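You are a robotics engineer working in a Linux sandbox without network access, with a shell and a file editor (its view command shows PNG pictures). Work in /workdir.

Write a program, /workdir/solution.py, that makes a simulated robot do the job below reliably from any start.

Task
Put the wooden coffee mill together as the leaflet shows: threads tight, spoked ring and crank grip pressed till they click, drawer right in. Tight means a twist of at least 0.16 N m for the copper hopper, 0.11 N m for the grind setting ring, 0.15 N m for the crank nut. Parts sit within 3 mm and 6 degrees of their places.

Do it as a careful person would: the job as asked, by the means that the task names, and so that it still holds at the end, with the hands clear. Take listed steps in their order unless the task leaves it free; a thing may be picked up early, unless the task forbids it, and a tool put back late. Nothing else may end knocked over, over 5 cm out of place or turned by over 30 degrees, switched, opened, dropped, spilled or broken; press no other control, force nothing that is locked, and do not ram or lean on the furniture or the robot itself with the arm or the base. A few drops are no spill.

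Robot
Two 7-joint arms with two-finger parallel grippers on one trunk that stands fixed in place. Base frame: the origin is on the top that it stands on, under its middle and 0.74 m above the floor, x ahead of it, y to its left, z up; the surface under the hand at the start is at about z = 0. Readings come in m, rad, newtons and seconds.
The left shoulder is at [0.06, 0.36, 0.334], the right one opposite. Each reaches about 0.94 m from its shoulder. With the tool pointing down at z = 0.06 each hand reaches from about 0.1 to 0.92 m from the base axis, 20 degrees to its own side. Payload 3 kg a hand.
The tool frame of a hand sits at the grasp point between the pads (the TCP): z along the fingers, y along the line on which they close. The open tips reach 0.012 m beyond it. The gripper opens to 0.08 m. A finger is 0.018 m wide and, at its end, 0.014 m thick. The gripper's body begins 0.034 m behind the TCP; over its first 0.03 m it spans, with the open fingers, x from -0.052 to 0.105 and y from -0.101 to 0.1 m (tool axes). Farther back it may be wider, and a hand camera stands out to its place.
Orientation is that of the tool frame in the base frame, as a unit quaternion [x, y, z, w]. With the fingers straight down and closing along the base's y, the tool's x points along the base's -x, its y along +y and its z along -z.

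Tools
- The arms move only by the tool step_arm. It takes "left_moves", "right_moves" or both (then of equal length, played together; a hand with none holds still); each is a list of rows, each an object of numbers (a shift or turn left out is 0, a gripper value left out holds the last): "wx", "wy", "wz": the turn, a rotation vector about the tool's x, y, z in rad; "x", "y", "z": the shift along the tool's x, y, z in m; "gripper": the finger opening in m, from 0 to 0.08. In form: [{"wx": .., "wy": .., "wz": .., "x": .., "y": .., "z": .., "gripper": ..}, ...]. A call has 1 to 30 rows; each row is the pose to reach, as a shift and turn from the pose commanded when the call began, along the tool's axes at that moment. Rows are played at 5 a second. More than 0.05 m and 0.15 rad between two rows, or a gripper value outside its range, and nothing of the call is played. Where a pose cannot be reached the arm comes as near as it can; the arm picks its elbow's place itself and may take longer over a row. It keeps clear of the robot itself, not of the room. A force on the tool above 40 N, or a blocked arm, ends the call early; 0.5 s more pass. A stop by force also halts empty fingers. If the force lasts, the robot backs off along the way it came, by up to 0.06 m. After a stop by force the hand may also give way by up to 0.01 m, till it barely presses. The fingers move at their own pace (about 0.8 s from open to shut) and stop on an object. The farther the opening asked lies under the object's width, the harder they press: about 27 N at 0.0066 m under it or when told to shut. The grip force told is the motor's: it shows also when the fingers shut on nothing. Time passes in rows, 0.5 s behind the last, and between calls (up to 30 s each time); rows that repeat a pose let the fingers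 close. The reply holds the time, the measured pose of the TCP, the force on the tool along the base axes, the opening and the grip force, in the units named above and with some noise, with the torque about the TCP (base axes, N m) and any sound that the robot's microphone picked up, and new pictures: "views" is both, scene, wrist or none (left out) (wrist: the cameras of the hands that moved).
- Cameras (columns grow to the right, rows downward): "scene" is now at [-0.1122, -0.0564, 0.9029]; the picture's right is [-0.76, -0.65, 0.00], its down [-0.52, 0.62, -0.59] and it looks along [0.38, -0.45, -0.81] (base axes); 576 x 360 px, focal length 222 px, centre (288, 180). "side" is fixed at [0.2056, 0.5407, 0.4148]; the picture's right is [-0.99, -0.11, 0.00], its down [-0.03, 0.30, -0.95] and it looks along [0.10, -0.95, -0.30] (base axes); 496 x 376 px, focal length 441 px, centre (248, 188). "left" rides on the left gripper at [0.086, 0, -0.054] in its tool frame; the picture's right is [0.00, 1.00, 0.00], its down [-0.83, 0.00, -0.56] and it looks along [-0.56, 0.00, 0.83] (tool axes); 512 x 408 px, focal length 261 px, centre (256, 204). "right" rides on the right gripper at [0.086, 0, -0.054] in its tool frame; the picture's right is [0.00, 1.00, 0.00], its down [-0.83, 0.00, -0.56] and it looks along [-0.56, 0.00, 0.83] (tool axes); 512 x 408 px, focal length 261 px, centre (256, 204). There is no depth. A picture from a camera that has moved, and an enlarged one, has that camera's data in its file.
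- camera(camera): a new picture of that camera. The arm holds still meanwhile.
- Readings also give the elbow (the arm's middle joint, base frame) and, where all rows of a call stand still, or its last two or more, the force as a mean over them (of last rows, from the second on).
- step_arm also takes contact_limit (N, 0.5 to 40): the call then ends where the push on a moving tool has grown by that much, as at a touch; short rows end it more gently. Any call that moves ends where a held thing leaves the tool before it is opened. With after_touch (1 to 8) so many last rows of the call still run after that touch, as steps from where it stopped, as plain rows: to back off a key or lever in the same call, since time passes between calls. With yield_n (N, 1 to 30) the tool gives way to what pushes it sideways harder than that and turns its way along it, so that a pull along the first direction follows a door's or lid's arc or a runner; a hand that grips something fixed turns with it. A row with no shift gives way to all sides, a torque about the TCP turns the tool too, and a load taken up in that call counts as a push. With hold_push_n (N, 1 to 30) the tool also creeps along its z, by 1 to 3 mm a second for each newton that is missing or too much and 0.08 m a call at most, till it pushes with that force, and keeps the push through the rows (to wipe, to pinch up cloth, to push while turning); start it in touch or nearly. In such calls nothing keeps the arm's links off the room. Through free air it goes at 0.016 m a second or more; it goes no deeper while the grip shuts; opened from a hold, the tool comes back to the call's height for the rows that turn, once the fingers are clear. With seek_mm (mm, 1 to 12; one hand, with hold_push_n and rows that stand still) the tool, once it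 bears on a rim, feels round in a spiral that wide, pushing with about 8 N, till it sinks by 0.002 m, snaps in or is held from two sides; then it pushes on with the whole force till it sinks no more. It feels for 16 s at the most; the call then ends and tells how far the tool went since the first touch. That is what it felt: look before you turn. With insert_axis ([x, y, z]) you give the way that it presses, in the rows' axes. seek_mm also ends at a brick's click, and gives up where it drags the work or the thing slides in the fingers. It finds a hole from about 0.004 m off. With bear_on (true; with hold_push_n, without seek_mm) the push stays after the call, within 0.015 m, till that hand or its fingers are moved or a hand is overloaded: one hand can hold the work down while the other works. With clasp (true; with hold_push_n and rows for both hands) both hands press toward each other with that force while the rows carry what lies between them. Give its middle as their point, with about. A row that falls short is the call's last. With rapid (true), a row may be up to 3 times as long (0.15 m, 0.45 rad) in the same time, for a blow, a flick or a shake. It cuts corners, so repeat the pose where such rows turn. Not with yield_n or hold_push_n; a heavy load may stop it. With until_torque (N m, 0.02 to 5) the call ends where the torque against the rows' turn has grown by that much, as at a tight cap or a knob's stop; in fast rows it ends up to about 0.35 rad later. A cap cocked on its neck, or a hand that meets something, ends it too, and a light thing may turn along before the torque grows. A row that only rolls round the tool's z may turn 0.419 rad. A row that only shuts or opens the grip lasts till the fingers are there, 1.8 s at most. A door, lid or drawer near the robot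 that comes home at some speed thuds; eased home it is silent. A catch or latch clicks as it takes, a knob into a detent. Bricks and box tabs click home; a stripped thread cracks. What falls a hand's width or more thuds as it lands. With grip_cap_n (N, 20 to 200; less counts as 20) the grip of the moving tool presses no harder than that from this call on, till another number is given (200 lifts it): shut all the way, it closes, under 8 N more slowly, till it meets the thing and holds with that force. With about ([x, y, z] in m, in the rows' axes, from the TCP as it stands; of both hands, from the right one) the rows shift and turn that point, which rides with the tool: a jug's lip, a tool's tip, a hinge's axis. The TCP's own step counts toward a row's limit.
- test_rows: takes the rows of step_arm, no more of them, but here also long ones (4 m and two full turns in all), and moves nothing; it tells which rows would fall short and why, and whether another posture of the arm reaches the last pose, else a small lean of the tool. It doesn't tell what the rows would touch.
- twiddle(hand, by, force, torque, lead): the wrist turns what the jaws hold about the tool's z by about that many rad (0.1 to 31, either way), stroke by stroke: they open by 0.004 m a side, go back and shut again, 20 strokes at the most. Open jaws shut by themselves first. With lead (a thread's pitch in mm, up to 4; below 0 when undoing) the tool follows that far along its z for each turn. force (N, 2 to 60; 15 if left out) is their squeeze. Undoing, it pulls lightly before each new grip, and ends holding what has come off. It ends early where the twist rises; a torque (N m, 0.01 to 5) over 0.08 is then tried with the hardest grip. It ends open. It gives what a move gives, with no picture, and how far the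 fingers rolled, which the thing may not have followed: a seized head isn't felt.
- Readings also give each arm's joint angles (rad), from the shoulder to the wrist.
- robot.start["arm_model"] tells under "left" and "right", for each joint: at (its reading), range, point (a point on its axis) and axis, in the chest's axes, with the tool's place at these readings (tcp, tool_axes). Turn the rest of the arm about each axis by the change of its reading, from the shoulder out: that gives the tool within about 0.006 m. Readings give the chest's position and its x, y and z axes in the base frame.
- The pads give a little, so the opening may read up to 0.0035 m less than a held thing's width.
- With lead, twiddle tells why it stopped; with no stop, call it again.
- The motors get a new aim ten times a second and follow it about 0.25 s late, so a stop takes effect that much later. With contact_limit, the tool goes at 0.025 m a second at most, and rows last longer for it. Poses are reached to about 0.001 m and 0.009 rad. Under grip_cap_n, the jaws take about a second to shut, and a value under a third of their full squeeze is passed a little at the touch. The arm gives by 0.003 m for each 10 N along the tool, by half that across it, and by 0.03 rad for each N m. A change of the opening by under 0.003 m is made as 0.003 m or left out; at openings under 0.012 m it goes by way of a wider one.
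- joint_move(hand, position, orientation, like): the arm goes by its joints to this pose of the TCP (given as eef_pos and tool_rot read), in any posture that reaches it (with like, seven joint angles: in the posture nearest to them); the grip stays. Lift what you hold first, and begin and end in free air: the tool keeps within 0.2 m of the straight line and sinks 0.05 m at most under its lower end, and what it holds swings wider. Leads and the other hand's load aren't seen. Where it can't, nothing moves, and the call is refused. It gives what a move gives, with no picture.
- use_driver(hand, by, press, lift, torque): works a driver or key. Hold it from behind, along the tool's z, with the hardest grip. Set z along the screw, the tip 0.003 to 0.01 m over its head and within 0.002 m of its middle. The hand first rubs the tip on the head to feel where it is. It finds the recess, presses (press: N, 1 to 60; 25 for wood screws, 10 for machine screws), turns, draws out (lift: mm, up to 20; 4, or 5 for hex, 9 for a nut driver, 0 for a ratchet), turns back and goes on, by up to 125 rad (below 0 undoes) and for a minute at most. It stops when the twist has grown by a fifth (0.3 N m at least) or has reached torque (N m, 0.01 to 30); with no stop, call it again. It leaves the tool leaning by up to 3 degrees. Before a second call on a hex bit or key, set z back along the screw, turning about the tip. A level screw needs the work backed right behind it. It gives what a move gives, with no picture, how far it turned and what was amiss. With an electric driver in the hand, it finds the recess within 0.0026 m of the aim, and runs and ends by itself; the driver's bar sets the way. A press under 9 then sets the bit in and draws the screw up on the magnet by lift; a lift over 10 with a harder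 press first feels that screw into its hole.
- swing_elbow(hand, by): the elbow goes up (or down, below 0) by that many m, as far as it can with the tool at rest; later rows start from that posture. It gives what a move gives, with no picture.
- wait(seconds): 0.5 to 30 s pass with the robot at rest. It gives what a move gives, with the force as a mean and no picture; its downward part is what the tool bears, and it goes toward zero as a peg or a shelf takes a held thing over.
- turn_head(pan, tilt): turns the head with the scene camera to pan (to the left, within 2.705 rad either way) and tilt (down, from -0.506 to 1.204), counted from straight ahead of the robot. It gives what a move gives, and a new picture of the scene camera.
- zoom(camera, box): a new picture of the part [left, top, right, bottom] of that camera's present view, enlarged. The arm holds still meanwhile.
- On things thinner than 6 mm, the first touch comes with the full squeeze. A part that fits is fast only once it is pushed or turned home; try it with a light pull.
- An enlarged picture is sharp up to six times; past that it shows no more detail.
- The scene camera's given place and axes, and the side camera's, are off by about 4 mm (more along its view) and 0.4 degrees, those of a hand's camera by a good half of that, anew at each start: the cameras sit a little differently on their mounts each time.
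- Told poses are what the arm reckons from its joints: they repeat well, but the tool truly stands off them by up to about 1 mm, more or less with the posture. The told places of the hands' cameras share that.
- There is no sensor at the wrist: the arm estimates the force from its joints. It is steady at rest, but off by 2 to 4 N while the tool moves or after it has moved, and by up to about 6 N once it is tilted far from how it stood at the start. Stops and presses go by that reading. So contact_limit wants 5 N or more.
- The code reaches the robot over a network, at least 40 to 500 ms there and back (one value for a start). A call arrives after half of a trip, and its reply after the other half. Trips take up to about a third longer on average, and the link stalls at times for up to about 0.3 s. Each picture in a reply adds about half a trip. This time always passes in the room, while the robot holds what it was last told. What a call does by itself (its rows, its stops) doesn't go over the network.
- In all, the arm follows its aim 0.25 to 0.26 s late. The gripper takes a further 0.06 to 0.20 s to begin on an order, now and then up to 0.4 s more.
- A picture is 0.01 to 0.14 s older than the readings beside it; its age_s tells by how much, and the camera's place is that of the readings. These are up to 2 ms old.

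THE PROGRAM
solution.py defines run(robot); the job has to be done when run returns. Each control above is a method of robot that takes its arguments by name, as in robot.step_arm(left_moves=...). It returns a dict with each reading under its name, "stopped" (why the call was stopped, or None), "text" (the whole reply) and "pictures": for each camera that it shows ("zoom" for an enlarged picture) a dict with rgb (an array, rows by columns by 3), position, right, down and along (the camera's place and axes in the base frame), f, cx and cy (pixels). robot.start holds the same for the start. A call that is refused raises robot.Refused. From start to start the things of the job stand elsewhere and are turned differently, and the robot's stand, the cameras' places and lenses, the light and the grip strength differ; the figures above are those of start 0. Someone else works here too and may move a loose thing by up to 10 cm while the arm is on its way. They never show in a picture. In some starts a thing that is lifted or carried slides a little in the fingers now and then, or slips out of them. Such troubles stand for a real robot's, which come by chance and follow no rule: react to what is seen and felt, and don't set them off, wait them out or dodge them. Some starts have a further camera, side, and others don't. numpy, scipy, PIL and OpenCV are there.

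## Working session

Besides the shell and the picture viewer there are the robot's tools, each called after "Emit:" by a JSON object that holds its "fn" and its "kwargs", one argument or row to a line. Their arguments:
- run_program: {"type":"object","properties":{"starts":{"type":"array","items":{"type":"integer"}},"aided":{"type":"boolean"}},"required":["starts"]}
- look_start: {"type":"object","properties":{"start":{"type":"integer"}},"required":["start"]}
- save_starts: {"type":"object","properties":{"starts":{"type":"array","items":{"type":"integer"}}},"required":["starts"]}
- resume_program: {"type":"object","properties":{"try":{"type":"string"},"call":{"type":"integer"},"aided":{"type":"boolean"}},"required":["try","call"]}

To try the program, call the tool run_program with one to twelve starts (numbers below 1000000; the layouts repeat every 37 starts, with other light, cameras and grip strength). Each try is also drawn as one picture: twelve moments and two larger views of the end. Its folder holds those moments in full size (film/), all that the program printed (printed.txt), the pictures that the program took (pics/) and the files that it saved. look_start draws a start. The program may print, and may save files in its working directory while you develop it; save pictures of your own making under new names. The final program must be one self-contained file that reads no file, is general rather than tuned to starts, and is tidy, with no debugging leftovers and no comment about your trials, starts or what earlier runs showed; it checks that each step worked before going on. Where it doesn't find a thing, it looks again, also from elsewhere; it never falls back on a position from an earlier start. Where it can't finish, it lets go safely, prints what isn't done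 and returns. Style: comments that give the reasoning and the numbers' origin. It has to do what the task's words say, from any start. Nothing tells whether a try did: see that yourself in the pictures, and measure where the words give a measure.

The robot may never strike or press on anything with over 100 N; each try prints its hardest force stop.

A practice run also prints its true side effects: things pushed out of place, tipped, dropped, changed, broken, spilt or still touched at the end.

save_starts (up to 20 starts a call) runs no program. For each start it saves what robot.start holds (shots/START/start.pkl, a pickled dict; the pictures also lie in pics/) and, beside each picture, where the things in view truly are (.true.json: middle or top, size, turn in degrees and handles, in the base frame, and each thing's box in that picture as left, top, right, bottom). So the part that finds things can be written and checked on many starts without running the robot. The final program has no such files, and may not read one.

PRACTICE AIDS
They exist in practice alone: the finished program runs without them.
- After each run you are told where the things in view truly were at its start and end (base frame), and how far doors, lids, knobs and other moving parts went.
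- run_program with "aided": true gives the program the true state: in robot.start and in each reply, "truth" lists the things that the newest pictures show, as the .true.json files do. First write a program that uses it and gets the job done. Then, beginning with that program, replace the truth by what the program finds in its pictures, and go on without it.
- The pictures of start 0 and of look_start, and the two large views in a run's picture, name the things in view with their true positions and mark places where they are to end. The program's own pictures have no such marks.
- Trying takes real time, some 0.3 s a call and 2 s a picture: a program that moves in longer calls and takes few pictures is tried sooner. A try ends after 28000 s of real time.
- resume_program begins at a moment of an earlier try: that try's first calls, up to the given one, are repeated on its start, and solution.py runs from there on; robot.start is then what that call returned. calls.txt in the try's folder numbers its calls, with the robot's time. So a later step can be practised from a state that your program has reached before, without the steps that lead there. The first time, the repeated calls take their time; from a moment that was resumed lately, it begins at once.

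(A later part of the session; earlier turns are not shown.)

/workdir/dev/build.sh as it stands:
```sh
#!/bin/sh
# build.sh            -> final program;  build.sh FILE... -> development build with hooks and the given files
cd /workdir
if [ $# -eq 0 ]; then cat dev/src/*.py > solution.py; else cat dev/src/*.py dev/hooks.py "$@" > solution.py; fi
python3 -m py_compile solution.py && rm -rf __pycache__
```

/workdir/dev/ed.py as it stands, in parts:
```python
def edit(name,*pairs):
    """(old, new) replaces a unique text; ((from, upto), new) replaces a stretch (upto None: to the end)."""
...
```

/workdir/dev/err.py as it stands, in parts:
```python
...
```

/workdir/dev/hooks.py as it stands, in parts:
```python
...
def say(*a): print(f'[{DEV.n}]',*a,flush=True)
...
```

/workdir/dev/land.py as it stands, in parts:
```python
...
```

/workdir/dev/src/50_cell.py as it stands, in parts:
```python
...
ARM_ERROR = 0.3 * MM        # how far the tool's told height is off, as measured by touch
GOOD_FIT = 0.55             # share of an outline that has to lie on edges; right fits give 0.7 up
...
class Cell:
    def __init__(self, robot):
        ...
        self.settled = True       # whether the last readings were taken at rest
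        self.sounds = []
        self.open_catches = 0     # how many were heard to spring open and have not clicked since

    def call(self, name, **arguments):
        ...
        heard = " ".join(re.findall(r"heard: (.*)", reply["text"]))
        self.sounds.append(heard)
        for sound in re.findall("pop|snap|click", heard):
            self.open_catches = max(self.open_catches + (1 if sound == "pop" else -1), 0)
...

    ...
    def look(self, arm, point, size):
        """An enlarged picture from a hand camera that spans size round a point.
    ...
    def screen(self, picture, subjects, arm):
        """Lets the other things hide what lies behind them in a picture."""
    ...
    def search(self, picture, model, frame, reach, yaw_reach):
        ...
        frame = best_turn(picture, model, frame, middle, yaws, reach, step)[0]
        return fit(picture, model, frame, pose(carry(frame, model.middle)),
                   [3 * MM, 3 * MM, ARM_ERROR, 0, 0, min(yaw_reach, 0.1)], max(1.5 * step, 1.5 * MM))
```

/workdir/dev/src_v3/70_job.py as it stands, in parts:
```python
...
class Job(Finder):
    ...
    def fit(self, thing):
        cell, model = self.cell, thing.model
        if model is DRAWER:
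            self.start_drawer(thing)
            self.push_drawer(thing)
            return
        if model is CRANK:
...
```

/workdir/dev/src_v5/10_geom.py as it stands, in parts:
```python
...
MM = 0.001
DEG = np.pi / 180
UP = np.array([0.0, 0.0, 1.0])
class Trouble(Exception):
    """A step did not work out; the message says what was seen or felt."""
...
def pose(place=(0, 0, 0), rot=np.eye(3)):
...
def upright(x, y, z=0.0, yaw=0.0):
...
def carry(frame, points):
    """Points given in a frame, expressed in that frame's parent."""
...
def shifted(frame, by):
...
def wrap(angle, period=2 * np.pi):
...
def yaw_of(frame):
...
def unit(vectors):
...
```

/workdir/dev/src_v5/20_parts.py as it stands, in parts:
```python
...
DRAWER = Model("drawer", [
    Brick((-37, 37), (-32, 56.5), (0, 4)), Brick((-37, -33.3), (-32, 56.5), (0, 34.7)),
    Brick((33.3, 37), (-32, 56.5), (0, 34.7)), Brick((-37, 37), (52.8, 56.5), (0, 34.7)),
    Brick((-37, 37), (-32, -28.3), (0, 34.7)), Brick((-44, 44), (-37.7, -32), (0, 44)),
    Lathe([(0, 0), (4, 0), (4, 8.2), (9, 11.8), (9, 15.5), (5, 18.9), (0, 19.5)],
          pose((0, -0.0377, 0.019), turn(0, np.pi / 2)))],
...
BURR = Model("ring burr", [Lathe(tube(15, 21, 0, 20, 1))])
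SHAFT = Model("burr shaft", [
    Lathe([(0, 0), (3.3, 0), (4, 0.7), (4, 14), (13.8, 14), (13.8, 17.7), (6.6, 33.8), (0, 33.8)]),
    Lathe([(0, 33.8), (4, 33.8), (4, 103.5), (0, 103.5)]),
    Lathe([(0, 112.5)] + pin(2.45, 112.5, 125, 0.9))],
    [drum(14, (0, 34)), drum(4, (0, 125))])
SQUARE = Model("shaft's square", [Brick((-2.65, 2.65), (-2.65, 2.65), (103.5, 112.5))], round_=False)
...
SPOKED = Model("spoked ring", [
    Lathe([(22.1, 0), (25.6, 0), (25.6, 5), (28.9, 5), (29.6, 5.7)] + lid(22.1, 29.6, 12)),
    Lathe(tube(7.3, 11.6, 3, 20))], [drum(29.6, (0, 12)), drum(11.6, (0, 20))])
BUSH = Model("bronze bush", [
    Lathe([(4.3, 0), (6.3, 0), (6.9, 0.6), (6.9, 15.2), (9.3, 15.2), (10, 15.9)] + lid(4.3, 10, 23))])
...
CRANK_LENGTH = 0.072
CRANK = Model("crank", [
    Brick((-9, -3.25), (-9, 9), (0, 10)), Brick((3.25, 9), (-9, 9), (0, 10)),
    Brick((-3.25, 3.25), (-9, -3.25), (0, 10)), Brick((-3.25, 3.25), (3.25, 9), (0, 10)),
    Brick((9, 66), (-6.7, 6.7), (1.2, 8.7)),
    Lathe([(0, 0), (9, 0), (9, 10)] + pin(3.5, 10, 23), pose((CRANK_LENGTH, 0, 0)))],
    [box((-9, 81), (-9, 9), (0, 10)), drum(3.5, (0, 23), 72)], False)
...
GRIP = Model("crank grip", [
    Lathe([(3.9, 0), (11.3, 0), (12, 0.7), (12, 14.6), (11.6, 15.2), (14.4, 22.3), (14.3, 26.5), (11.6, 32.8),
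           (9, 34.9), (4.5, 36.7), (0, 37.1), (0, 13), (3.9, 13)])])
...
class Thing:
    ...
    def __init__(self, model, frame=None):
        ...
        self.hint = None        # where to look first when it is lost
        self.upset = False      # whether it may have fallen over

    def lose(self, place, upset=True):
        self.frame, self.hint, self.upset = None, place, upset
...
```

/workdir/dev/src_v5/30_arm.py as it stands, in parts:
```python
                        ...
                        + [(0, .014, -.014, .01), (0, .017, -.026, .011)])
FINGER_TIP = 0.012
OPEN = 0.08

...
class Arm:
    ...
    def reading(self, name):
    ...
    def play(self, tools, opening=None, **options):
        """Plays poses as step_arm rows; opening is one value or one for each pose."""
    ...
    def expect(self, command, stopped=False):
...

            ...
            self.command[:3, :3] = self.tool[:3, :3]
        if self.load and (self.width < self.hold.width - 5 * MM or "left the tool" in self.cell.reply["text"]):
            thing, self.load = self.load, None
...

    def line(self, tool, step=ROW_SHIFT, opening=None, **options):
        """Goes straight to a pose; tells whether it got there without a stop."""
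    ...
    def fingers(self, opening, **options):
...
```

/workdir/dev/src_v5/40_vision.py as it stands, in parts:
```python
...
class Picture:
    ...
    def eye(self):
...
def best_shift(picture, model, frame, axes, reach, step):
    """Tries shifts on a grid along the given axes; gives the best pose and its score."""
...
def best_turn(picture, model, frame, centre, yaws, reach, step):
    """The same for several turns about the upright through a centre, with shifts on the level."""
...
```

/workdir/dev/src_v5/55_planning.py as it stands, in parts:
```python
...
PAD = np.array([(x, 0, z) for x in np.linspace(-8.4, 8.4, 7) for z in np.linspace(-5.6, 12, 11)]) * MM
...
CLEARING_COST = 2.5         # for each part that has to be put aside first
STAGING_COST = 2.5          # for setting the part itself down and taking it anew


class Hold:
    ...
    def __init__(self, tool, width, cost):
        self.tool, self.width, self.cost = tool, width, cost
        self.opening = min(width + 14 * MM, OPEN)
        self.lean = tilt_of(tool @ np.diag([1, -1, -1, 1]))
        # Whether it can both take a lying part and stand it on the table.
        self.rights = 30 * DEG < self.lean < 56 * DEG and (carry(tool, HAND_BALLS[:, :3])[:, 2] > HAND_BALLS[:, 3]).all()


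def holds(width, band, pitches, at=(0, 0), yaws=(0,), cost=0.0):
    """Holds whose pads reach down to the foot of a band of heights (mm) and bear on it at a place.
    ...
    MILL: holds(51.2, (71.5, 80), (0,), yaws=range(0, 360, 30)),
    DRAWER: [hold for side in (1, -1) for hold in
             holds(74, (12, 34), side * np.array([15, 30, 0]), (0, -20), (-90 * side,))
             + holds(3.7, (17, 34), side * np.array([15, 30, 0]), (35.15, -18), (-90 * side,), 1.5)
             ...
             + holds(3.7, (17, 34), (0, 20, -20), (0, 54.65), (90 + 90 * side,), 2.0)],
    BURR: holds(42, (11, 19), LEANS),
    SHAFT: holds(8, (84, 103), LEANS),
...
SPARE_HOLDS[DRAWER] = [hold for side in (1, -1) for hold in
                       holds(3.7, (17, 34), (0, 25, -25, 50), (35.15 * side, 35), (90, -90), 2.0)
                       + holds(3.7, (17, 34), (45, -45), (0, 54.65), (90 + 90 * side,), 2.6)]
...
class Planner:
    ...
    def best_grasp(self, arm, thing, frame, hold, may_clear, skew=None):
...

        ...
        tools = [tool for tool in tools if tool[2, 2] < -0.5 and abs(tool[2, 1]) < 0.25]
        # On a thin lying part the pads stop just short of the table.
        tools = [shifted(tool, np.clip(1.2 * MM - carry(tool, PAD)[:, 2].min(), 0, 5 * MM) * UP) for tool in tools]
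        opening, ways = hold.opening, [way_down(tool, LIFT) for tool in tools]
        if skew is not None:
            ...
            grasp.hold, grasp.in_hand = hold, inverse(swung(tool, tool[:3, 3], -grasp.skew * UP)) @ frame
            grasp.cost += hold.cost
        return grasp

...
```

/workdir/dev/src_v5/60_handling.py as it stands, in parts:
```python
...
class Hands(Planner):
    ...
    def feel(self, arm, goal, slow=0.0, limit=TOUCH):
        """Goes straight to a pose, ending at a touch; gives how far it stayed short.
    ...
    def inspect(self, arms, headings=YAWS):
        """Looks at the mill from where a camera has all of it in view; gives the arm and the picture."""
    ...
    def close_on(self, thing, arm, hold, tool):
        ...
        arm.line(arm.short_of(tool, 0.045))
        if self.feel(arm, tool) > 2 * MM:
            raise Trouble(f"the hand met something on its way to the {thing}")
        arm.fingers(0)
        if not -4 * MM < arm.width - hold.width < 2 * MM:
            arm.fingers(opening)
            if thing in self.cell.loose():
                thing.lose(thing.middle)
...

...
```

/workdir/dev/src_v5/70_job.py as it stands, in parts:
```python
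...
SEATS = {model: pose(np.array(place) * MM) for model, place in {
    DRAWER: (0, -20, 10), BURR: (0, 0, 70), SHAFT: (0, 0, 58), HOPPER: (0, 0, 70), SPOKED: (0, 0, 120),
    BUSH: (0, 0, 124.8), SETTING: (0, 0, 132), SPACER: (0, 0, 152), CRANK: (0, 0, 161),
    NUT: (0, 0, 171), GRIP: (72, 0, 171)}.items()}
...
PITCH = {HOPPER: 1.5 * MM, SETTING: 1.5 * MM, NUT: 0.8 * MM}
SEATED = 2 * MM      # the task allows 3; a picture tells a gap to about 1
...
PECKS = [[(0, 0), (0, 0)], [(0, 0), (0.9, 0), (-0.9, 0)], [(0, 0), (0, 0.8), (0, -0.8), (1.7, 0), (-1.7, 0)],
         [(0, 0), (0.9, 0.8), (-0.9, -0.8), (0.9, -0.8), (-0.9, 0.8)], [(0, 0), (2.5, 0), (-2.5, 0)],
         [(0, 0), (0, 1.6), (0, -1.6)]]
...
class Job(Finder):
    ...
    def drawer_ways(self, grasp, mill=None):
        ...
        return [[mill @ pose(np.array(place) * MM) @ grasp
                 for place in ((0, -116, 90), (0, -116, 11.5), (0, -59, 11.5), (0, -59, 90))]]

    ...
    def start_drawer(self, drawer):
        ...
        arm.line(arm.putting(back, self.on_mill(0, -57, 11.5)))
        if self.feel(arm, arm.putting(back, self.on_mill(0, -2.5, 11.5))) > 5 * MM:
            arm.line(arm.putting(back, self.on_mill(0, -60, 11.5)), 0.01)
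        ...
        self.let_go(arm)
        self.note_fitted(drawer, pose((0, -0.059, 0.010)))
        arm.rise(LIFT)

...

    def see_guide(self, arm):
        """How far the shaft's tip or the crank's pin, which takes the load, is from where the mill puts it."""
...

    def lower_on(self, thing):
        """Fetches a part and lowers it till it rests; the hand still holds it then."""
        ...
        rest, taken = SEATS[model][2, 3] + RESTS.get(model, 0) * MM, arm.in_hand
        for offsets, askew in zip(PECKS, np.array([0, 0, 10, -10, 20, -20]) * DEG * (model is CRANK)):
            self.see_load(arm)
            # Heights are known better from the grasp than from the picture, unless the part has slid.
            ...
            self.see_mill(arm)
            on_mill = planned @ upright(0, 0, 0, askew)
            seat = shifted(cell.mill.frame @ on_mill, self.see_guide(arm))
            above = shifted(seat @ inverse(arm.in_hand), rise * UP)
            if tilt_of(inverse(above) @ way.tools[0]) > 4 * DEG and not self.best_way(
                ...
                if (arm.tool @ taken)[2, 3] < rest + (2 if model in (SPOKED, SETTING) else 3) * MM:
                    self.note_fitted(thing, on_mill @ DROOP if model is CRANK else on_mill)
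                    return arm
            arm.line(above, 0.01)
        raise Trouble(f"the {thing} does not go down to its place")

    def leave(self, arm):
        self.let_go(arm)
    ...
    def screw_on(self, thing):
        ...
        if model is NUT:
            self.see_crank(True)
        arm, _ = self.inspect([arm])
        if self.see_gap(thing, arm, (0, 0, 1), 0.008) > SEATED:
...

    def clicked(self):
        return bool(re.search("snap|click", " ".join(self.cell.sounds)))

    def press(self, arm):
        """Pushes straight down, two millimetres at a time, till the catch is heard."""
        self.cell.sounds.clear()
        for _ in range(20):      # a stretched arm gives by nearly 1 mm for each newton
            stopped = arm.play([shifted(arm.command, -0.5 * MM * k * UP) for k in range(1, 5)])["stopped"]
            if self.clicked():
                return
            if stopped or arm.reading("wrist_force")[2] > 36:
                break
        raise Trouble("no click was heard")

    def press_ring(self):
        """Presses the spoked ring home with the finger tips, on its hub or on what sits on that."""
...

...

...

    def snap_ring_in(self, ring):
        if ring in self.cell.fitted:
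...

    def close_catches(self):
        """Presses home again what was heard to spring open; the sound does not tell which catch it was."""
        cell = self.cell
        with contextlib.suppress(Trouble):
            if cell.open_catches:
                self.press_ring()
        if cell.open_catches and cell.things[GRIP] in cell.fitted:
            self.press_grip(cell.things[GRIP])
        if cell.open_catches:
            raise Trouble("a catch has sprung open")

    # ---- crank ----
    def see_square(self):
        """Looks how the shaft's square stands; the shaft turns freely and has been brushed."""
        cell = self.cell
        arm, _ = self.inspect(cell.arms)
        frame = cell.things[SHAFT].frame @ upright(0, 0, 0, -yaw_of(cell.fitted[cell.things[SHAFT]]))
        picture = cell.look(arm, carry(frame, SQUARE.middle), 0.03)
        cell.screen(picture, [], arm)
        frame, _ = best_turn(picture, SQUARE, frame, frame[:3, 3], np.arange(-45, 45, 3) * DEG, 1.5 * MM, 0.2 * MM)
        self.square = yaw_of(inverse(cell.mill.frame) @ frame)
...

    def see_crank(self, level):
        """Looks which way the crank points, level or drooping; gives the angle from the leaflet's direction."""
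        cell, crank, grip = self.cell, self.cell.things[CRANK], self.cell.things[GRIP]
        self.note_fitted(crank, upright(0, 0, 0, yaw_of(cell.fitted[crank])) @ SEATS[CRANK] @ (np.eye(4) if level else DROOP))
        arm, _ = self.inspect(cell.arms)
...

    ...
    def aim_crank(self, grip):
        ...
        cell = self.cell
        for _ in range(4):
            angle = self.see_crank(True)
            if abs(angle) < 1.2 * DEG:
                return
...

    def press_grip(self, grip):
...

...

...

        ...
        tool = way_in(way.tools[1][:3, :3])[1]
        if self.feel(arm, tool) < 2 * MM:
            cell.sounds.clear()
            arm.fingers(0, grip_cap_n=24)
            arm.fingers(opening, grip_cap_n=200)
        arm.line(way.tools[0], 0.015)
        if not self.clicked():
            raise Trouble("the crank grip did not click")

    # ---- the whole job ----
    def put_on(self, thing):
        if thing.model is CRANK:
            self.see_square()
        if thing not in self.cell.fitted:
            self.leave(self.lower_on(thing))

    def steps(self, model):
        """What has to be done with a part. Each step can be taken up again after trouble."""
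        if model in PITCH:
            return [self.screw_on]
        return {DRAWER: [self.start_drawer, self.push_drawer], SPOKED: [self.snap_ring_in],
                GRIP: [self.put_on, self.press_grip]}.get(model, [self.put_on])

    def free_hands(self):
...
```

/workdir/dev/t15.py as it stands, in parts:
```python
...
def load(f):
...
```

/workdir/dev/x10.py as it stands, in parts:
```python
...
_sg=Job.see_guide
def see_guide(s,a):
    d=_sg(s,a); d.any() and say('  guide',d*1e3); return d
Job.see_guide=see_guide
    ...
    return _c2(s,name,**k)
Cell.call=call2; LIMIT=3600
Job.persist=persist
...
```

```bash
cd /workdir; python3 - <<'E'
import sys; sys.path.insert(0,'dev'); from ed import edit
edit('20_parts.py',
("""        self.upset = False      # whether it may have fallen over
""","""        self.upset = False      # whether it may have fallen over
        self.failures = []      # the (arm, hold) pairs that have gone wrong with it
"""))
edit('50_cell.py',
("""        return fit(picture, model, frame, pose(carry(frame, model.middle)),
                   [3 * MM, 3 * MM, ARM_ERROR, 0, 0, min(yaw_reach, 0.1)], max(1.5 * step, 1.5 * MM))""",
"""        # The two edges of a thin wall can trap the fit one edge too near or too far.
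        ahead = 3 * MM * unit(picture.camera[:3, 2] * (1, 1, 0))
        starts = [shifted(frame, k * ahead) for k in ((0, 1, -1) if model is DRAWER else (0,))]
        return max((fit(picture, model, start, pose(carry(start, model.middle)),
                        [3 * MM, 3 * MM, ARM_ERROR, 0, 0, min(yaw_reach, 0.1)], max(1.5 * step, 1.5 * MM))
                    for start in starts), key=lambda found: found[1])"""),
("# how many were heard to spring open and have not clicked since","# how many were put on or heard to spring open, and have not clicked since"),
("""        self.sounds = []
""",""),
("""        self.sounds.append(heard)
""",""))
edit('55_planning.py',
("""STAGING_COST = 2.5          # for setting the part itself down and taking it anew
""","""STAGING_COST = 2.5          # for setting the part itself down and taking it anew
FAILURE_COST = 1.5          # for each time that a hold has gone wrong
"""),
(("    DRAWER: [hold for side in (1, -1) for hold in\n             holds(74, (12, 34), side * np.array([15, 30, 0])","    BURR: holds"),
"""    # Across both walls or on one; the more the fingers lean, the farther back they clear the front.
    DRAWER: [hold for side in (1, -1) for rank, pitch in enumerate((15, 30, 0)) for hold in
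             holds(74, (12, 34), [side * pitch], (0, pitch / 4 - 20), [-90 * side], 0.3 * rank)
             + holds(3.7, (17, 34), [side * pitch], (35.15, pitch / 4 - 14), [-90 * side], 1.5 + 0.3 * rank)
             + holds(3.7, (17, 34), [side * pitch], (-35.15, pitch / 4 - 14), [-90 * side], 1.5 + 0.3 * rank)]
    + [hold for side in (1, -1) for hold in
       holds(74, (12, 34), side * np.array([-15, -30]), (0, 10), [-90 * side], 2.0)
       + holds(3.7, (17, 34), (0, 20, -20), (0, 54.65), [90 + 90 * side], 2.0)],
"""),
("(35.15 * side, 35)","(35.15 * side, 28)"),
("""        # On a thin lying part the pads stop just short of the table.
        tools = [shifted(tool, np.clip(1.2 * MM - carry(tool, PAD)[:, 2].min(), 0, 5 * MM) * UP) for tool in tools]
""","""        # On a thin lying part the fingers' outer corners stop just short of the table.
        lifts = [1.4 * MM - carry(tool, PAD)[:, 2].min() + abs(tool[2, 1]) * (hold.opening / 2 + FINGER_THICKNESS)
                 for tool in tools]
        tools = [shifted(tool, max(lift, 0) * UP) for tool, lift in zip(tools, lifts) if lift < 7 * MM]
"""),
("            grasp.cost += hold.cost\n","            grasp.cost += hold.cost + FAILURE_COST * thing.failures.count((arm, hold))\n"))
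edit('30_arm.py',("FINGER_TIP = 0.012\n","FINGER_TIP, FINGER_THICKNESS = 0.012, 0.014\n"))
edit('60_handling.py',
("""        if self.feel(arm, tool) > 2 * MM:
            raise Trouble(f"the hand met something on its way to the {thing}")
        arm.fingers(0)
        if not -4 * MM < arm.width - hold.width < 2 * MM:
""","""        if self.feel(arm, tool) > 3 * MM:       # a finger that lands on the part stays 6 mm short or more
            thing.failures.append((arm, hold))
            raise Trouble(f"the hand met something on its way to the {thing}")
        arm.fingers(0)
        if not hold.least < arm.width < hold.width + 2 * MM:
"""))
edit('55_planning.py',
("""        self.opening = min(width + 14 * MM, OPEN)
""","""        self.opening = min(width + 14 * MM, OPEN)
        self.least = max(width - 4.5 * MM, 0.5 * MM)      # the pads give by up to 3.5 mm
"""))
edit('30_arm.py',("self.width < self.hold.width - 5 * MM","self.width < self.hold.least"))
edit('70_job.py',
("(0, -59, 11.5), (0, -59, 90))]]","(0, -62, 11.5), (0, -62, 90))]]"),
("self.on_mill(0, -2.5, 11.5)","self.on_mill(0, -5.5, 11.5)"),
("pose((0, -0.059, 0.010))","pose((0, -0.062, 0.010))"),
(("    def see_guide(self, arm):","    def lower_on"),
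'''    def see_guide(self, arm, seat):
        """Corrects a seat by a look at the shaft's tip or the crank's pin, which takes the load."""
        cell, model = self.cell, arm.load.model
        if SEATS[model][2, 3] < SEATS[BUSH][2, 3]:
            return seat
        guide, tip = (CRANK, (CRANK_LENGTH, 0, 0.015)) if model is GRIP else (SHAFT, (0, 0, 0.113))
        guide = cell.things[guide]
        picture = cell.look(arm, carry(guide.frame, tip), 0.035)
        cell.screen(picture, [guide], arm)
        start, _ = best_shift(picture, guide.model, guide.frame, np.eye(3)[:2], 3 * MM, 0.3 * MM)
        frame, share = fit(picture, guide.model, guide.frame, np.eye(4), [MM, MM, 0, 0, 0, 0], 0.6 * MM, start)
        if share < GOOD_FIT:
            return seat
        seat = shifted(seat, (frame - guide.frame)[:3, 3])
        if model is CRANK:      # a try that fails may turn the shaft
            square = pose(frame[:3, 3], seat[:3, :3])
            square, _ = best_turn(picture, SQUARE, square, frame[:3, 3], np.arange(-24, 25, 3) * DEG, MM, 0.2 * MM)
            seat = pose(seat[:3, 3], square[:3, :3])
        return seat

'''),
("        for offsets, askew in zip(PECKS, np.array([0, 0, 10, -10, 20, -20]) * DEG * (model is CRANK)):\n","        for offsets in PECKS:\n"),
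("""            on_mill = planned @ upright(0, 0, 0, askew)
            seat = shifted(cell.mill.frame @ on_mill, self.see_guide(arm))
""","""            seat = self.see_guide(arm, cell.mill.frame @ planned)
            on_mill = pose(planned[:3, 3], cell.mill.frame[:3, :3].T @ seat[:3, :3])
"""),
("""                    self.note_fitted(thing, on_mill @ DROOP if model is CRANK else on_mill)
                    return arm
            arm.line(above, 0.01)
""","""                    self.note_fitted(thing, on_mill @ DROOP if model is CRANK else on_mill)
                    cell.open_catches += model in (SPOKED, GRIP)
                    return arm
            arm.line(above, 0.01)
        thing.failures.append((arm, arm.hold))
"""),
(("    def clicked(self):","    def press_ring"),
'''    def press(self, arm):
        """Pushes straight down till a catch clicks, or with all that the robot allows."""
        open_catches = self.cell.open_catches
        for _ in range(30):      # a stretched arm gives by nearly 1 mm for each newton, a stiff one by 0.3
            push = arm.reading("wrist_force")[2]
            step = 0.5 * MM if push < 26 else 0.25 * MM
            if (push > 34 or arm.play([shifted(arm.command, -step * k * UP) for k in range(1, 5)])["stopped"]
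                    or self.cell.open_catches < open_catches):
                return
        raise Trouble("the fingers found nothing to press on")

'''),
(("    def snap_ring_in(self, ring):","    # ---- crank ----"),
'''    def close_catches(self):
        """Presses home what was put on or heard to spring open, and has not clicked since.

        The sound does not tell which catch it was, and a call reports one sound only. So a
        catch that stays silent under three full pushes, and is seen in its place, is closed."""
        cell, ring, grip = self.cell, self.cell.things[SPOKED], self.cell.things[GRIP]
        for _ in range(3):
            if cell.open_catches and grip in cell.fitted:
                self.press_grip(grip)
            if cell.open_catches and ring in cell.fitted:
                self.press_ring()
        if cell.open_catches:
            arm, _ = self.inspect(cell.arms)
            for thing in (ring, grip):
                if thing in cell.fitted and self.see_gap(thing, arm, (0, 0, 1), 0.008) > SEATED:
                    raise Trouble(f"the {thing} does not click home")
            print("A catch sits in its place and bears the full push, but its click was not heard.")
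            cell.open_catches = 0

'''),
("""        if self.feel(arm, tool) < 2 * MM:
            cell.sounds.clear()
            arm.fingers(0, grip_cap_n=24)
            arm.fingers(opening, grip_cap_n=200)
        arm.line(way.tools[0], 0.015)
        if not self.clicked():
            raise Trouble("the crank grip did not click")
""","""        if self.feel(arm, tool) > 2 * MM:
            raise Trouble("the hand met something on its way to the crank's end")
        arm.fingers(0, grip_cap_n=24)
        arm.fingers(opening, grip_cap_n=200)
        arm.line(way.tools[0], 0.015)
"""),
("""        if thing.model is CRANK:
            self.see_square()
        if thing not in self.cell.fitted:
            self.leave(self.lower_on(thing))
""","""        if thing in self.cell.fitted:
            return
        if thing.model is CRANK:
            self.see_square()
        arm = self.lower_on(thing)
        if thing.model is SPOKED:
            self.press(arm)
        self.leave(arm)
"""),
("""        if model in PITCH:
            return [self.screw_on]
        return {DRAWER: [self.start_drawer, self.push_drawer], SPOKED: [self.snap_ring_in],
                GRIP: [self.put_on, self.press_grip]}.get(model, [self.put_on])
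""","""        if model is DRAWER:
            return [self.start_drawer, self.push_drawer]
        return [self.screw_on if model in PITCH else self.put_on]
"""),
("""        for _ in range(4):
            angle = self.see_crank(True)
""","""        for _ in range(8):      # the pads settle on the knurl, which turns it by a degree or two
            angle = self.see_crank()
"""),
("            self.see_crank(True)\n","            self.see_crank()\n"),
('''    def see_crank(self, level):
        """Looks which way the crank points, level or drooping; gives the angle from the leaflet's direction."""''',
'''    def see_crank(self):
        """Looks which way the crank points under its tight nut; gives the angle from the leaflet's direction."""'''),
(" @ SEATS[CRANK] @ (np.eye(4) if level else DROOP))"," @ SEATS[CRANK])"))
E
grep -n "sounds" dev/src/*.py; cd dev; python3 t17.py | awk '{print}' | head -14 | cut -c1-120; python3 t17.py | tail -20 | head -8; grep -h "w 2\.\|w 1\.\|w 3\.\|w 0\.[1-9]" ../runs/0[34]*/printed.txt | head -5 | cut -c1-160
```

```text
w74 tcp [  0. -17.  26.] z [-0.    0.26 -0.97] cost 0.0 gaps L R back front board [ 3.   3.  58.2  3.2  3. ]
w4 tcp [ 35. -11.  31.] z [-0.    0.26 -0.97] cost 1.5 gaps L R back front board [31.6  7.  52.   4.7  5.8]
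w4 tcp [-35. -11.  31.] z [-0.    0.26 -0.97] cost 1.5 gaps L R back front board [ 7.  31.6 52.   4.7  5.8]
w74 tcp [  0. -14.  27.] z [-0.    0.5  -0.87] cost 0.3 gaps L R back front board [ 3.   3.  53.1  4.6  3. ]
w4 tcp [35. -8. 32.] z [-0.    0.5  -0.87] cost 1.8 gaps L R back front board [31.6  7.  46.9  5.2  3.9]
w4 tcp [-35.  -8.  32.] z [-0.    0.5  -0.87] cost 1.8 gaps L R back front board [ 7.  31.6 46.9  5.2  3.9]
w74 tcp [  0. -20.  24.] z [ 0.  0. -1.] cost 0.6 gaps L R back front board [ 3.   3.  62.6  3.   3. ]
w4 tcp [ 35. -14.  29.] z [ 0.  0. -1.] cost 2.1 gaps L R back front board [31.6  7.  55.8  3.3  7. ]
w4 tcp [-35. -14.  29.] z [ 0.  0. -1.] cost 2.1 gaps L R back front board [ 7.  31.6 55.8  3.3  7. ]
w74 tcp [ -0. -17.  26.] z [ 0.    0.26 -0.97] cost 0.0 gaps L R back front board [ 3.   3.  58.2  3.2  3. ]
w4 tcp [ 35. -11.  31.] z [ 0.    0.26 -0.97] cost 1.5 gaps L R back front board [31.6  7.  52.   4.7  5.8]
w4 tcp [-35. -11.  31.] z [ 0.    0.26 -0.97] cost 1.5 gaps L R back front board [ 7.  31.6 52.   4.7  5.8]
w74 tcp [ -0. -14.  27.] z [ 0.    0.5  -0.87] cost 0.3 gaps L R back front board [ 3.   3.  53.1  4.6  3. ]
w4 tcp [35. -8. 32.] z [ 0.    0.5  -0.87] cost 1.8 gaps L R back front board [31.6  7.  46.9  5.2  3.9]
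w4 tcp [35. 28. 29.] z [ 0.  0. -1.] cost 2.0 gaps L R back front board [31.6  7.  13.8 45.3 49. ]
w4 tcp [35. 29. 31.] z [-0.   -0.42 -0.91] cost 2.3 gaps L R back front board [31.6  7.   9.  44.3 48. ]
w4 tcp [35. 27. 31.] z [ 0.    0.42 -0.91] cost 2.6 gaps L R back front board [31.6  7.  12.8 37.5 37. ]
w4 tcp [35. 30. 31.] z [-0.   -0.77 -0.64] cost 2.9 gaps L R back front board [31.6  7.   1.1 43.8 47.5]
w4 tcp [35. 28. 29.] z [ 0.  0. -1.] cost 2.0 gaps L R back front board [31.6  7.  13.8 45.3 49. ]
w4 tcp [35. 27. 31.] z [-0.    0.42 -0.91] cost 2.3 gaps L R back front board [31.6  7.  12.8 37.5 37. ]
w4 tcp [35. 29. 31.] z [ 0.   -0.42 -0.91] cost 2.6 gaps L R back front board [31.6  7.   9.  44.3 48. ]
w4 tcp [35. 26. 31.] z [-0.    0.77 -0.64] cost 2.9 gaps L R back front board [31.6  7.  12.3 23.  24.4]
[33]   fit008 bronze bush at [178.99 -42.42  79.66] yaw 0.2 tilt 0.7 share 0.93
[35]   fit008 grind setting ring at [ 478.99 -404.12   79.38] yaw 0.4 tilt 0.5 share 0.90
[73] step_arm l {'contact_limit': 7.0} [265.9 -75.3  39.4] F [-0.6, 0.9, -0.4] T [0.01, -0.19, 0.0] w 3.6 | stopped in row 2 (left hand): touch
[74] step_arm l {'contact_limit': 7.0} [269.2 -76.3  39.5] F [-0.3, 0.7, -0.7] T [0.04, -0.13, -0.01] w 3.6 | stopped in row 6 (left hand): touch
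[33]   fit008 copper hopper at [165.59  47.35  80.03] yaw 0.1 tilt 0.7 share 0.79
```

```bash
cd /workdir; python3 - <<'E'
import sys; sys.path.insert(0,'dev'); from ed import edit
edit('55_planning.py',("(35.15 * side, 28)","(35.15 * side, 25)"))
s=open('dev/x10.py').read()
s=s.replace("""def see_guide(s,a):
    d=_sg(s,a); d.any() and say('  guide',d*1e3); return d""","""def see_guide(s,a,seat):
    f=_sg(s,a,seat); (f!=seat).any() and say('  guide',(f-seat)[:3,3]*1e3,'turn %.0f'%(wrap(yaw_of(f)-yaw_of(seat))/DEG)); return f""").replace('LIMIT=3600','LIMIT=5000')
open('dev/x10.py','w').write(s)
E
cat dev/feas.py; cd dev; (timeout 200 python3 feas.py 20 | tail -25 | cut -c1-160) & (timeout 200 python3 feas.py 31 | tail -25 | cut -c1-160 > /tmp/f31); wait; tail -8 /tmp/f31
```

```text
from off import *
Hands.locate=lambda s,t,a,*k,**kw: None
Hands.see_load=lambda s,a: None
Hands.see_mill=lambda s,a: None
_co=Hands.close_on
def close_on(s,t,a,h,tool): a.mock_width=h.width; _co(s,t,a,h,tool)
Hands.close_on=close_on
def see_square(s): s.inspect(s.cell.arms); s.square=np.random.uniform(-.7,.7)
Job.see_square=see_square
def see_crank(s,*a):
    s.inspect(s.cell.arms); cr=s.cell.things[CRANK]; y=yaw_of(s.cell.fitted[cr]); s.note_fitted(cr,upright(0,0,0,y)@SEATS[CRANK]); return y
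Job.see_crank=see_crank
def see_gap(s,t,a,axis,reach):
    if t.model is not CRANK: s.note_fitted(t,pose(SEATS[t.model][:3,3],s.cell.fitted[t][:3,:3]))
    return 0
Job.see_gap=see_gap
_sc=Job.stop_crank
def stop_crank(s,a):
    _sc(s,a); cr=s.cell.things[CRANK]; d=-a.other.tool[:3,2]; s.note_fitted(cr,upright(0,0,0,np.arctan2(d[1],d[0])+.3-yaw_of(s.cell.mill.frame))@SEATS[CRANK]@DROOP)
Job.stop_crank=stop_crank
Job.press=lambda s,a:None; Job.see_guide=lambda s,a:np.zeros(3); Job.clicked=lambda s:True; Job.twiddle=lambda s,*a:None
_st=Job.screw_by_strokes
def st(s,a):
    n=DEV.n
    try:_st(s,a)
    except Trouble as e:
        if 'room' in str(e): say('!!! MOCK strokes',(DEV.n-n)//4)
Job.screw_by_strokes=st
DEV.verbose=False; FAILS=[]
def whole(c,j,models=SEATS):
    for m in models:
        try:
            for step in j.steps(m): step(c.things[m])
        except Trouble as e:
            t=c.things[m]; FAILS.append('%s [%s %s%s]'%(e,m.name,t.middle[:2].round(3),' lies y%.0f'%(yaw_of(t.frame)/DEG) if t.lies else ''))
            for a in c.arms: a.load=None
            j.note_fitted(t,SEATS[m] if m is not GRIP else j.seats(m)[0])
    if GRIP in models: j.aim_crank(c.things[GRIP]); j.press_ring()
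    for a in c.arms: a.park()
if __name__=='__main__':
  for n in map(int,sys.argv[1:]):
    print('=== start',n); t0=time.time(); np.random.seed(n); c,j=cell_of(n,int(os.environ.get('SEED',0)))
    try:
        miss=[m.name for m,t in c.things.items() if t.frame is None]
        if miss: print('unknown',miss)
        whole(c,j)
        print('RESULT',n,FAILS or 'ok','%.0fs'%(time.time()-t0),DEV.n,'calls',flush=True)
    except Exception as e:
        print('RESULT',n,'FAIL',repr(e),'%.0fs'%(time.time()-t0),flush=True)
        if not isinstance(e,Trouble): traceback.print_exc(file=sys.stdout)
    DEV.n=0; FAILS.clear()
=== start 20
[9] plan drawer None uses [('l', 4.2), ('l', 4.6), ('l', 5.3)] 2.2s
[9]   move drawer right cost 3.8+0.9 w4 pitch 45 skew 0 in way [] [ 0.23 -0.49] -> [0.12 0.1 ] 1.3s
[24] plan drawer left cost 5.4+4.2 w74 pitch 15 skew 0 in way ['copper hopper'] uses [('l', 4.2), ('l', 4.6), ('l', 5.3)] 2.1s
[24]   move copper hopper right cost 0.9+1.0 w59 pitch 35 skew 0 in way [] [ 0.24 -0.2 ] -> [ 0.44 -0.56] 2.3s
[36] plan drawer left cost 2.9+1.7 w74 pitch 15 skew 0 in way [] uses [('l', 1.7), ('l', 2.8)] 0.4s
[61] plan ring burr None uses [('l', 1.1), ('r', 1.3)] 0.6s
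[61]   move ring burr left cost 2.5+3.0 w42 pitch 20 skew 0 in way [] [ 0.08 -0.14] -> [ 0.46 -0.38] 3.4s
[76] plan ring burr right cost 1.7+1.3 w42 pitch 0 skew 0 in way [] uses [('r', 1.3)] 0.1s
RESULT 20 FAIL TypeError('<lambda>() takes 2 positional arguments but 3 were given') 32s
Traceback (most recent call last):
  File "/workdir/dev/feas.py", line 46, in <module>
    whole(c,j)
    ~~~~~^^^^^
  File "/workdir/dev/feas.py", line 33, in whole
    for step in j.steps(m): step(c.things[m])
                            ~~~~^^^^^^^^^^^^^
  File "/workdir/dev/src/70_job.py", line 503, in put_on
    arm = self.lower_on(thing)
  File "/workdir/dev/src/70_job.py", line 227, in lower_on
    seat = self.see_guide(arm, cell.mill.frame @ planned)
TypeError: <lambda>() takes 2 positional arguments but 3 were given
  File "/workdir/dev/feas.py", line 33, in whole
    for step in j.steps(m): step(c.things[m])
                            ~~~~^^^^^^^^^^^^^
  File "/workdir/dev/src/70_job.py", line 503, in put_on
    arm = self.lower_on(thing)
  File "/workdir/dev/src/70_job.py", line 227, in lower_on
    seat = self.see_guide(arm, cell.mill.frame @ planned)
TypeError: <lambda>() takes 2 positional arguments but 3 were given
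```

```bash
cd /workdir; sed -i 's/Job.see_guide=lambda s,a:np.zeros(3); Job.clicked=lambda s:True;/Job.see_guide=lambda s,a,f:f;/; s/    if GRIP in models: j.aim_crank/    if GRIP in models: j.press_grip(c.things[GRIP]); j.aim_crank/' dev/feas.py; cat dev/all.sh; sh dev/build.sh dev/x10.py; (cd dev; nohup sh all.sh > /tmp/all.txt 2>&1 &)
```

```text
#!/bin/sh
cd /workdir/dev
python3 feas.py $(seq 0 2 36) > /tmp/f0.txt 2>&1 &
python3 feas.py $(seq 1 2 36) > /tmp/f1.txt 2>&1
wait
grep -hE 'RESULT|Error' /tmp/f0.txt /tmp/f1.txt | sort -k2 -n | grep -v ' ok ' | sed -E 's/no hand can take the [a-z ]* to its place/NOHAND/g' | cut -c1-220; grep -h ' ok ' /tmp/f0.txt /tmp/f1.txt | wc -l; grep -h MOCK /tmp/f0.txt /tmp/f1.txt | sed -E 's/^\[[0-9]*\] //; s/\[.*\]//; s/gap [-0-9.]*//' | sort | uniq -c | sort -rn | head
```

Emit:
{"fn": "run_program", "kwargs": {
  "starts": [8,5,26,19,16,20,1,18],
  "aided": true
}}

```text
start 8: the simulator could not run this start; take another

start 5: the simulator could not run this start; take another

start 26: the program ran to its end; ended at 2971 s after 1059 calls; force stops 0; side effects: none; picture: runs/043_start26/film.png
truly, at the start (base frame, m): wooden coffee mill middle [0.355, -0.112, 0.04], turned -20.0 degrees; grounds drawer middle [0.161, -0.177, 0.022], turned -7.0 degrees; ring burr middle [0.265, -0.333, 0.01], turned -166.0 degrees; burr shaft middle [0.355, -0.285, 0.066], turned -93.0 degrees; bronze bush middle [0.281, -0.255, 0.012], turned -94.0 degrees; crank spacer middle [0.424, -0.001, 0.004], turned 1.0 degrees; mill crank middle [0.079, 0.083, 0.012], turned 155.0 degrees; copper hopper middle [0.306, 0.111, 0.028], turned 107.0 degrees; spoked bearing ring middle [0.445, 0.154,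 0.01], turned -168.0 degrees; grind setting ring middle [0.342, 0.027, 0.01], turned -50.0 degrees; crank nut middle [0.212, -0.057, 0.009], turned -10.0 degrees; crank grip middle [0.158, 0.15, 0.014], turned -67.0 degrees; mesh filter middle [0.39, 0.25, 0.032], turned -90.0 degrees; leaflet middle [0.564, -0.154, 0.133], turned -94.0 degrees; shaft holder middle [0.353, -0.32, 0.014], turned -93.0 degrees; leaflet middle [0.574, 0.435, 0.133], turned -90.0 degrees
truly, at the end (base frame, m): wooden coffee mill middle [0.341, -0.117, 0.04], turned -81.0 degrees; grounds drawer middle [0.321, -0.121, 0.032], turned -81.0 degrees; ring burr middle [0.342, -0.117, 0.08], turned -127.0 degrees; burr shaft middle [0.341, -0.117, 0.121], turned -82.0 degrees; bronze bush middle [0.341, -0.117, 0.136], turned -100.0 degrees; crank spacer middle [0.341, -0.117, 0.156], turned 101.0 degrees; mill crank middle [0.099, 0.047, 0.009], turned -152.0 degrees; copper hopper middle [0.341, -0.117, 0.097], turned -164.0 degrees; spoked bearing ring middle [0.341, -0.116, 0.13], turned -86.0 degrees; grind setting ring middle [0.341, -0.116, 0.142], turned -123.0 degrees; crank nut middle [0.212, -0.057, 0.009], turned -10.0 degrees; crank grip middle [0.158, 0.15, 0.014], turned -67.0 degrees
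he fingers did not close on the crank. Not done: crank, crank nut, crank grip
[1029] END real 4089
.............................................................................................................................................................................................................................................................................................................................................................................................................................................................................................................................................................................................................................................................................................................................................................................................................................................................................................................................................................................................................................................................................................................................................................................................................................................................................................................................................................................................................................................................................................................................................................................................................................................................................................................................................................................................................................................................................................................................................................................................................................................................................................................................................................................................................................................................................................................................................................................................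...................................................................................................

start 19: the program ran to its end; ended at 1511 s after 412 calls; force stops 0; side effects: none; picture: runs/043_start19/film.png
truly, at the start (base frame, m): wooden coffee mill middle [0.4, -0.125, 0.04], turned -90.0 degrees; grounds drawer middle [0.231, -0.241, 0.022], turned -81.0 degrees; ring burr middle [0.213, -0.128, 0.01], turned -110.0 degrees; burr shaft middle [0.469, -0.273, 0.066], turned -88.0 degrees; bronze bush middle [0.514, -0.381, 0.012], turned 107.0 degrees; crank spacer middle [0.504, -0.177, 0.004], turned 96.0 degrees; mill crank middle [0.144, -0.103, 0.012], turned -78.0 degrees; copper hopper middle [0.303, 0.1, 0.028], turned 143.0 degrees; spoked bearing ring middle [0.468, 0.141, 0.01], turned 149.0 degrees; grind setting ring middle [0.282, -0.114, 0.01], turned -78.0 degrees; crank nut middle [0.458, -0.002, 0.009], turned -65.0 degrees; crank grip middle [0.206, 0.114, 0.014], turned 135.0 degrees; leaflet middle [0.624, -0.12, 0.133], turned -90.0 degrees; shaft holder middle [0.471, -0.307, 0.014], turned -88.0 degrees; mesh filter middle [0.44, 0.25, 0.032], turned -90.0 degrees; teal dripper middle [0.31, 0.239, 0.033], turned -90.0 degrees
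truly, at the end (base frame, m): wooden coffee mill middle [0.401, -0.126, 0.04], turned -104.0 degrees; grounds drawer middle [0.381, -0.121, 0.032], turned -104.0 degrees; ring burr middle [0.401, -0.125, 0.08], turned -95.0 degrees; burr shaft middle [0.401, -0.126, 0.121], turned -104.0 degrees; bronze bush middle [0.401, -0.126, 0.136], turned 8.0 degrees; crank spacer middle [0.504, -0.177, 0.004], turned 96.0 degrees; mill crank middle [0.144, -0.103, 0.012], turned -78.0 degrees; copper hopper middle [0.401, -0.126, 0.097], turned -174.0 degrees; spoked bearing ring middle [0.401, -0.126, 0.13], turned -87.0 degrees; grind setting ring middle [0.401, -0.126, 0.142], turned 163.0 degrees; crank nut middle [0.458, -0.002, 0.009], turned -65.0 degrees; crank grip middle [0.206, 0.114, 0.014], turned 135.0 degrees
rank spacer to its place. Not done: crank spacer, crank, crank nut, crank grip
[408] END real 2803
.............................................................................................................................................................................................................................................................................................................................................................................................................................................................................................................................................................................................................................................................................................................................................................................................................................................................................................................................................................................................................................................................................................................................................................................................................................................................................................................................................................................................................................................................................................................................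...................................................................................................................................................................................................................................................................................................................................................................................................................................................................................................................................................................................................................................................................................................................................................................................................................................................................................................................................................................

start 16: the simulator could not run this start; take another

start 20: the program ran to its end; ended at 3618 s after 1185 calls; force stops 3, the hardest at 41 N; side effects: none; picture: runs/043_start20/film.png
truly, at the start (base frame, m): wooden coffee mill middle [0.403, -0.216, 0.04], turned -5.0 degrees; grounds drawer middle [0.229, -0.491, 0.022], turned -15.0 degrees; ring burr middle [0.079, -0.143, 0.01], turned 104.0 degrees; burr shaft middle [0.368, -0.364, 0.066], turned -98.0 degrees; bronze bush middle [0.479, -0.479, 0.012], turned 177.0 degrees; crank spacer middle [0.412, -0.052, 0.004], turned 179.0 degrees; mill crank middle [0.234, -0.08, 0.012], turned -26.0 degrees; copper hopper middle [0.24, -0.201, 0.028], turned -40.0 degrees; spoked bearing ring middle [0.484, 0.051, 0.01], turned 128.0 degrees; grind setting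 ring middle [0.354, -0.087, 0.01], turned -109.0 degrees; crank nut middle [0.408, 0.02, 0.009], turned -129.0 degrees; crank grip middle [0.248, -0.012, 0.014], turned -81.0 degrees; shaft holder middle [0.363, -0.399, 0.014], turned -98.0 degrees; mesh filter middle [0.44, 0.15, 0.032], turned -90.0 degrees; leaflet middle [0.624, -0.22, 0.133], turned -90.0 degrees; teal dripper middle [0.31, 0.139, 0.033], turned -90.0 degrees
truly, at the end (base frame, m): wooden coffee mill middle [0.407, -0.214, 0.04], turned -81.0 degrees; grounds drawer middle [0.386, -0.217, 0.032], turned -81.0 degrees; ring burr middle [0.407, -0.214, 0.08], turned 23.0 degrees; burr shaft middle [0.407, -0.214, 0.121], turned -51.0 degrees; bronze bush middle [0.407, -0.214, 0.138], turned 66.0 degrees; crank spacer middle [0.407, -0.214, 0.158], turned -16.0 degrees; mill crank middle [0.431, -0.186, 0.173], turned 48.0 degrees; copper hopper middle [0.407, -0.214, 0.097], turned -93.0 degrees; spoked bearing ring middle [0.407, -0.214, 0.131], turned 177.0 degrees; grind setting ring middle [0.407, -0.214, 0.143], turned -180.0 degrees; crank nut middle [0.408, -0.213, 0.181], turned -106.0 degrees; crank grip middle [0.352, -0.037, 0.014], turned 20.0 degrees
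            ^^^^^^^^^^^^^^^^^^^^^^^^^^^^^^^^^^^^
RuntimeError: dev time limit
[1173] END real 5001
.............................................................................................................................................................................................................................................................................................................................................................................................................................................................................................................................................................................................................................................................................................................................................................................................................................................................................................................................................................................................................................................................................................................................................................................................................................................................................................................................................................................................................................................................................................................................................................................................................................................................................................................................................................................................................................................................................................................................................................................................................................................................................................................................................................................................................................................................................................................................................................................................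...................................................................................................

start 1: the program did not end by itself; ended at 21 s after 16 calls; force stops 0; side effects: none; picture: runs/043_start1/film.png
truly, at the start (base frame, m): wooden coffee mill middle [0.411, -0.108, 0.04], turned -89.0 degrees; grounds drawer middle [0.213, -0.389, 0.022], turned 155.0 degrees; ring burr middle [0.165, 0.09, 0.01], turned 79.0 degrees; burr shaft middle [0.42, -0.283, 0.066], turned -81.0 degrees; bronze bush middle [0.311, -0.271, 0.012], turned -23.0 degrees; crank spacer middle [0.358, 0.145, 0.004], turned -128.0 degrees; mill crank middle [0.253, -0.072, 0.012], turned 67.0 degrees; copper hopper middle [0.267, -0.172, 0.028], turned 11.0 degrees; spoked bearing ring middle [0.552, 0.115, 0.01], turned -7.0 degrees; grind setting ring middle [0.389, 0.06, 0.01], turned 7.0 degrees; crank nut middle [0.399, -0.006, 0.009], turned -137.0 degrees; crank grip middle [0.301, 0.032, 0.014], turned 40.0 degrees; shaft holder middle [0.425, -0.318, 0.014], turned -81.0 degrees; leaflet middle [0.61, -0.173, 0.133], turned -85.0 degrees; mesh filter middle [0.44, 0.25, 0.032], turned -90.0 degrees; leaflet middle [0.624, 0.435, 0.133], turned -90.0 degrees
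truly, at the end (base frame, m): wooden coffee mill middle [0.411, -0.108, 0.04], turned -89.0 degrees; grounds drawer middle [0.213, -0.389, 0.022], turned 155.0 degrees; ring burr middle [0.165, 0.09, 0.01], turned 79.0 degrees; burr shaft middle [0.42, -0.283, 0.066], turned -81.0 degrees; bronze bush middle [0.311, -0.271, 0.012], turned -23.0 degrees; crank spacer middle [0.358, 0.145, 0.004], turned -128.0 degrees; mill crank middle [0.253, -0.072, 0.012], turned 67.0 degrees; copper hopper middle [0.267, -0.172, 0.028], turned 11.0 degrees; spoked bearing ring middle [0.552, 0.115, 0.01], turned -7.0 degrees; grind setting ring middle [0.389, 0.06, 0.01], turned 7.0 degrees; crank nut middle [0.399, -0.006, 0.009], turned -137.0 degrees; crank grip middle [0.301, 0.032, 0.014], turned 40.0 degrees
[0] ===== survey t 0 real 0
[4]   fit001 leaflet at [ 522.24 -172.52    0.  ] yaw 4.0 tilt 0.0 share 0.91 
[4]   fit002 leaflet at [528.84 443.4    0.  ] yaw 1.9 tilt 0.0 share 0.86

start 18: the program ran to its end; ended at 2228 s after 593 calls; force stops 0; side effects: none; picture: runs/043_start18/film.png
truly, at the start (base frame, m): wooden coffee mill middle [0.443, -0.216, 0.04], turned -88.0 degrees; grounds drawer middle [0.261, -0.419, 0.022], turned -108.0 degrees; ring burr middle [0.256, -0.288, 0.01], turned 171.0 degrees; burr shaft middle [0.451, -0.351, 0.066], turned -74.0 degrees; bronze bush middle [0.367, -0.331, 0.012], turned 167.0 degrees; crank spacer middle [0.248, -0.01, 0.004], turned 35.0 degrees; mill crank middle [0.24, -0.121, 0.012], turned -132.0 degrees; copper hopper middle [0.081, -0.146, 0.028], turned -57.0 degrees; spoked bearing ring middle [0.449, 0.02, 0.01], turned 43.0 degrees; grind setting ring middle [0.37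, -0.082, 0.01], turned -99.0 degrees; crank nut middle [0.322, -0.159, 0.009], turned 44.0 degrees; crank grip middle [0.362, -0.01, 0.014], turned 111.0 degrees; leaflet middle [0.624, -0.22, 0.133], turned -90.0 degrees; mesh filter middle [0.44, 0.15, 0.032], turned -90.0 degrees; teal dripper middle [0.31, 0.139, 0.033], turned -90.0 degrees; shaft holder middle [0.461, -0.384, 0.014], turned -74.0 degrees
truly, at the end (base frame, m): wooden coffee mill middle [0.444, -0.216, 0.04], turned -89.0 degrees; grounds drawer middle [0.423, -0.216, 0.032], turned -89.0 degrees; ring burr middle [0.444, -0.216, 0.08], turned -138.0 degrees; burr shaft middle [0.444, -0.216, 0.121], turned -7.0 degrees; bronze bush middle [0.443, -0.216, 0.136], turned -37.0 degrees; crank spacer middle [0.443, -0.216, 0.156], turned 143.0 degrees; mill crank middle [0.445, -0.252, 0.173], turned -88.0 degrees; copper hopper middle [0.444, -0.216, 0.097], turned 81.0 degrees; spoked bearing ring middle [0.443, -0.216, 0.13], turned 144.0 degrees; grind setting ring middle [0.443, -0.216, 0.142], turned 118.0 degrees; crank nut middle [0.444, -0.217, 0.18], turned -27.0 degrees; crank grip middle [0.446, -0.288, 0.189], turned 58.0 degrees
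16.74  160.86] yaw -88.5 tilt 1.2 share 0.88 
The coffee mill is put together.
[586] END real 3366
.............................................................................................................................................................................................................................................................................................................................................................................................................................................................................................................................................................................................................................................................................................................................................................................................................................................................................................................................................................................................................................................................................................................................................................................................................................................................................................................................................................................................................................................................................................................................................................................................................................................................................................................................................................................................................................................................................................................................................................................................................................................................................................................................................................................................................................................................................................................................................................................................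...................................................................................................
```

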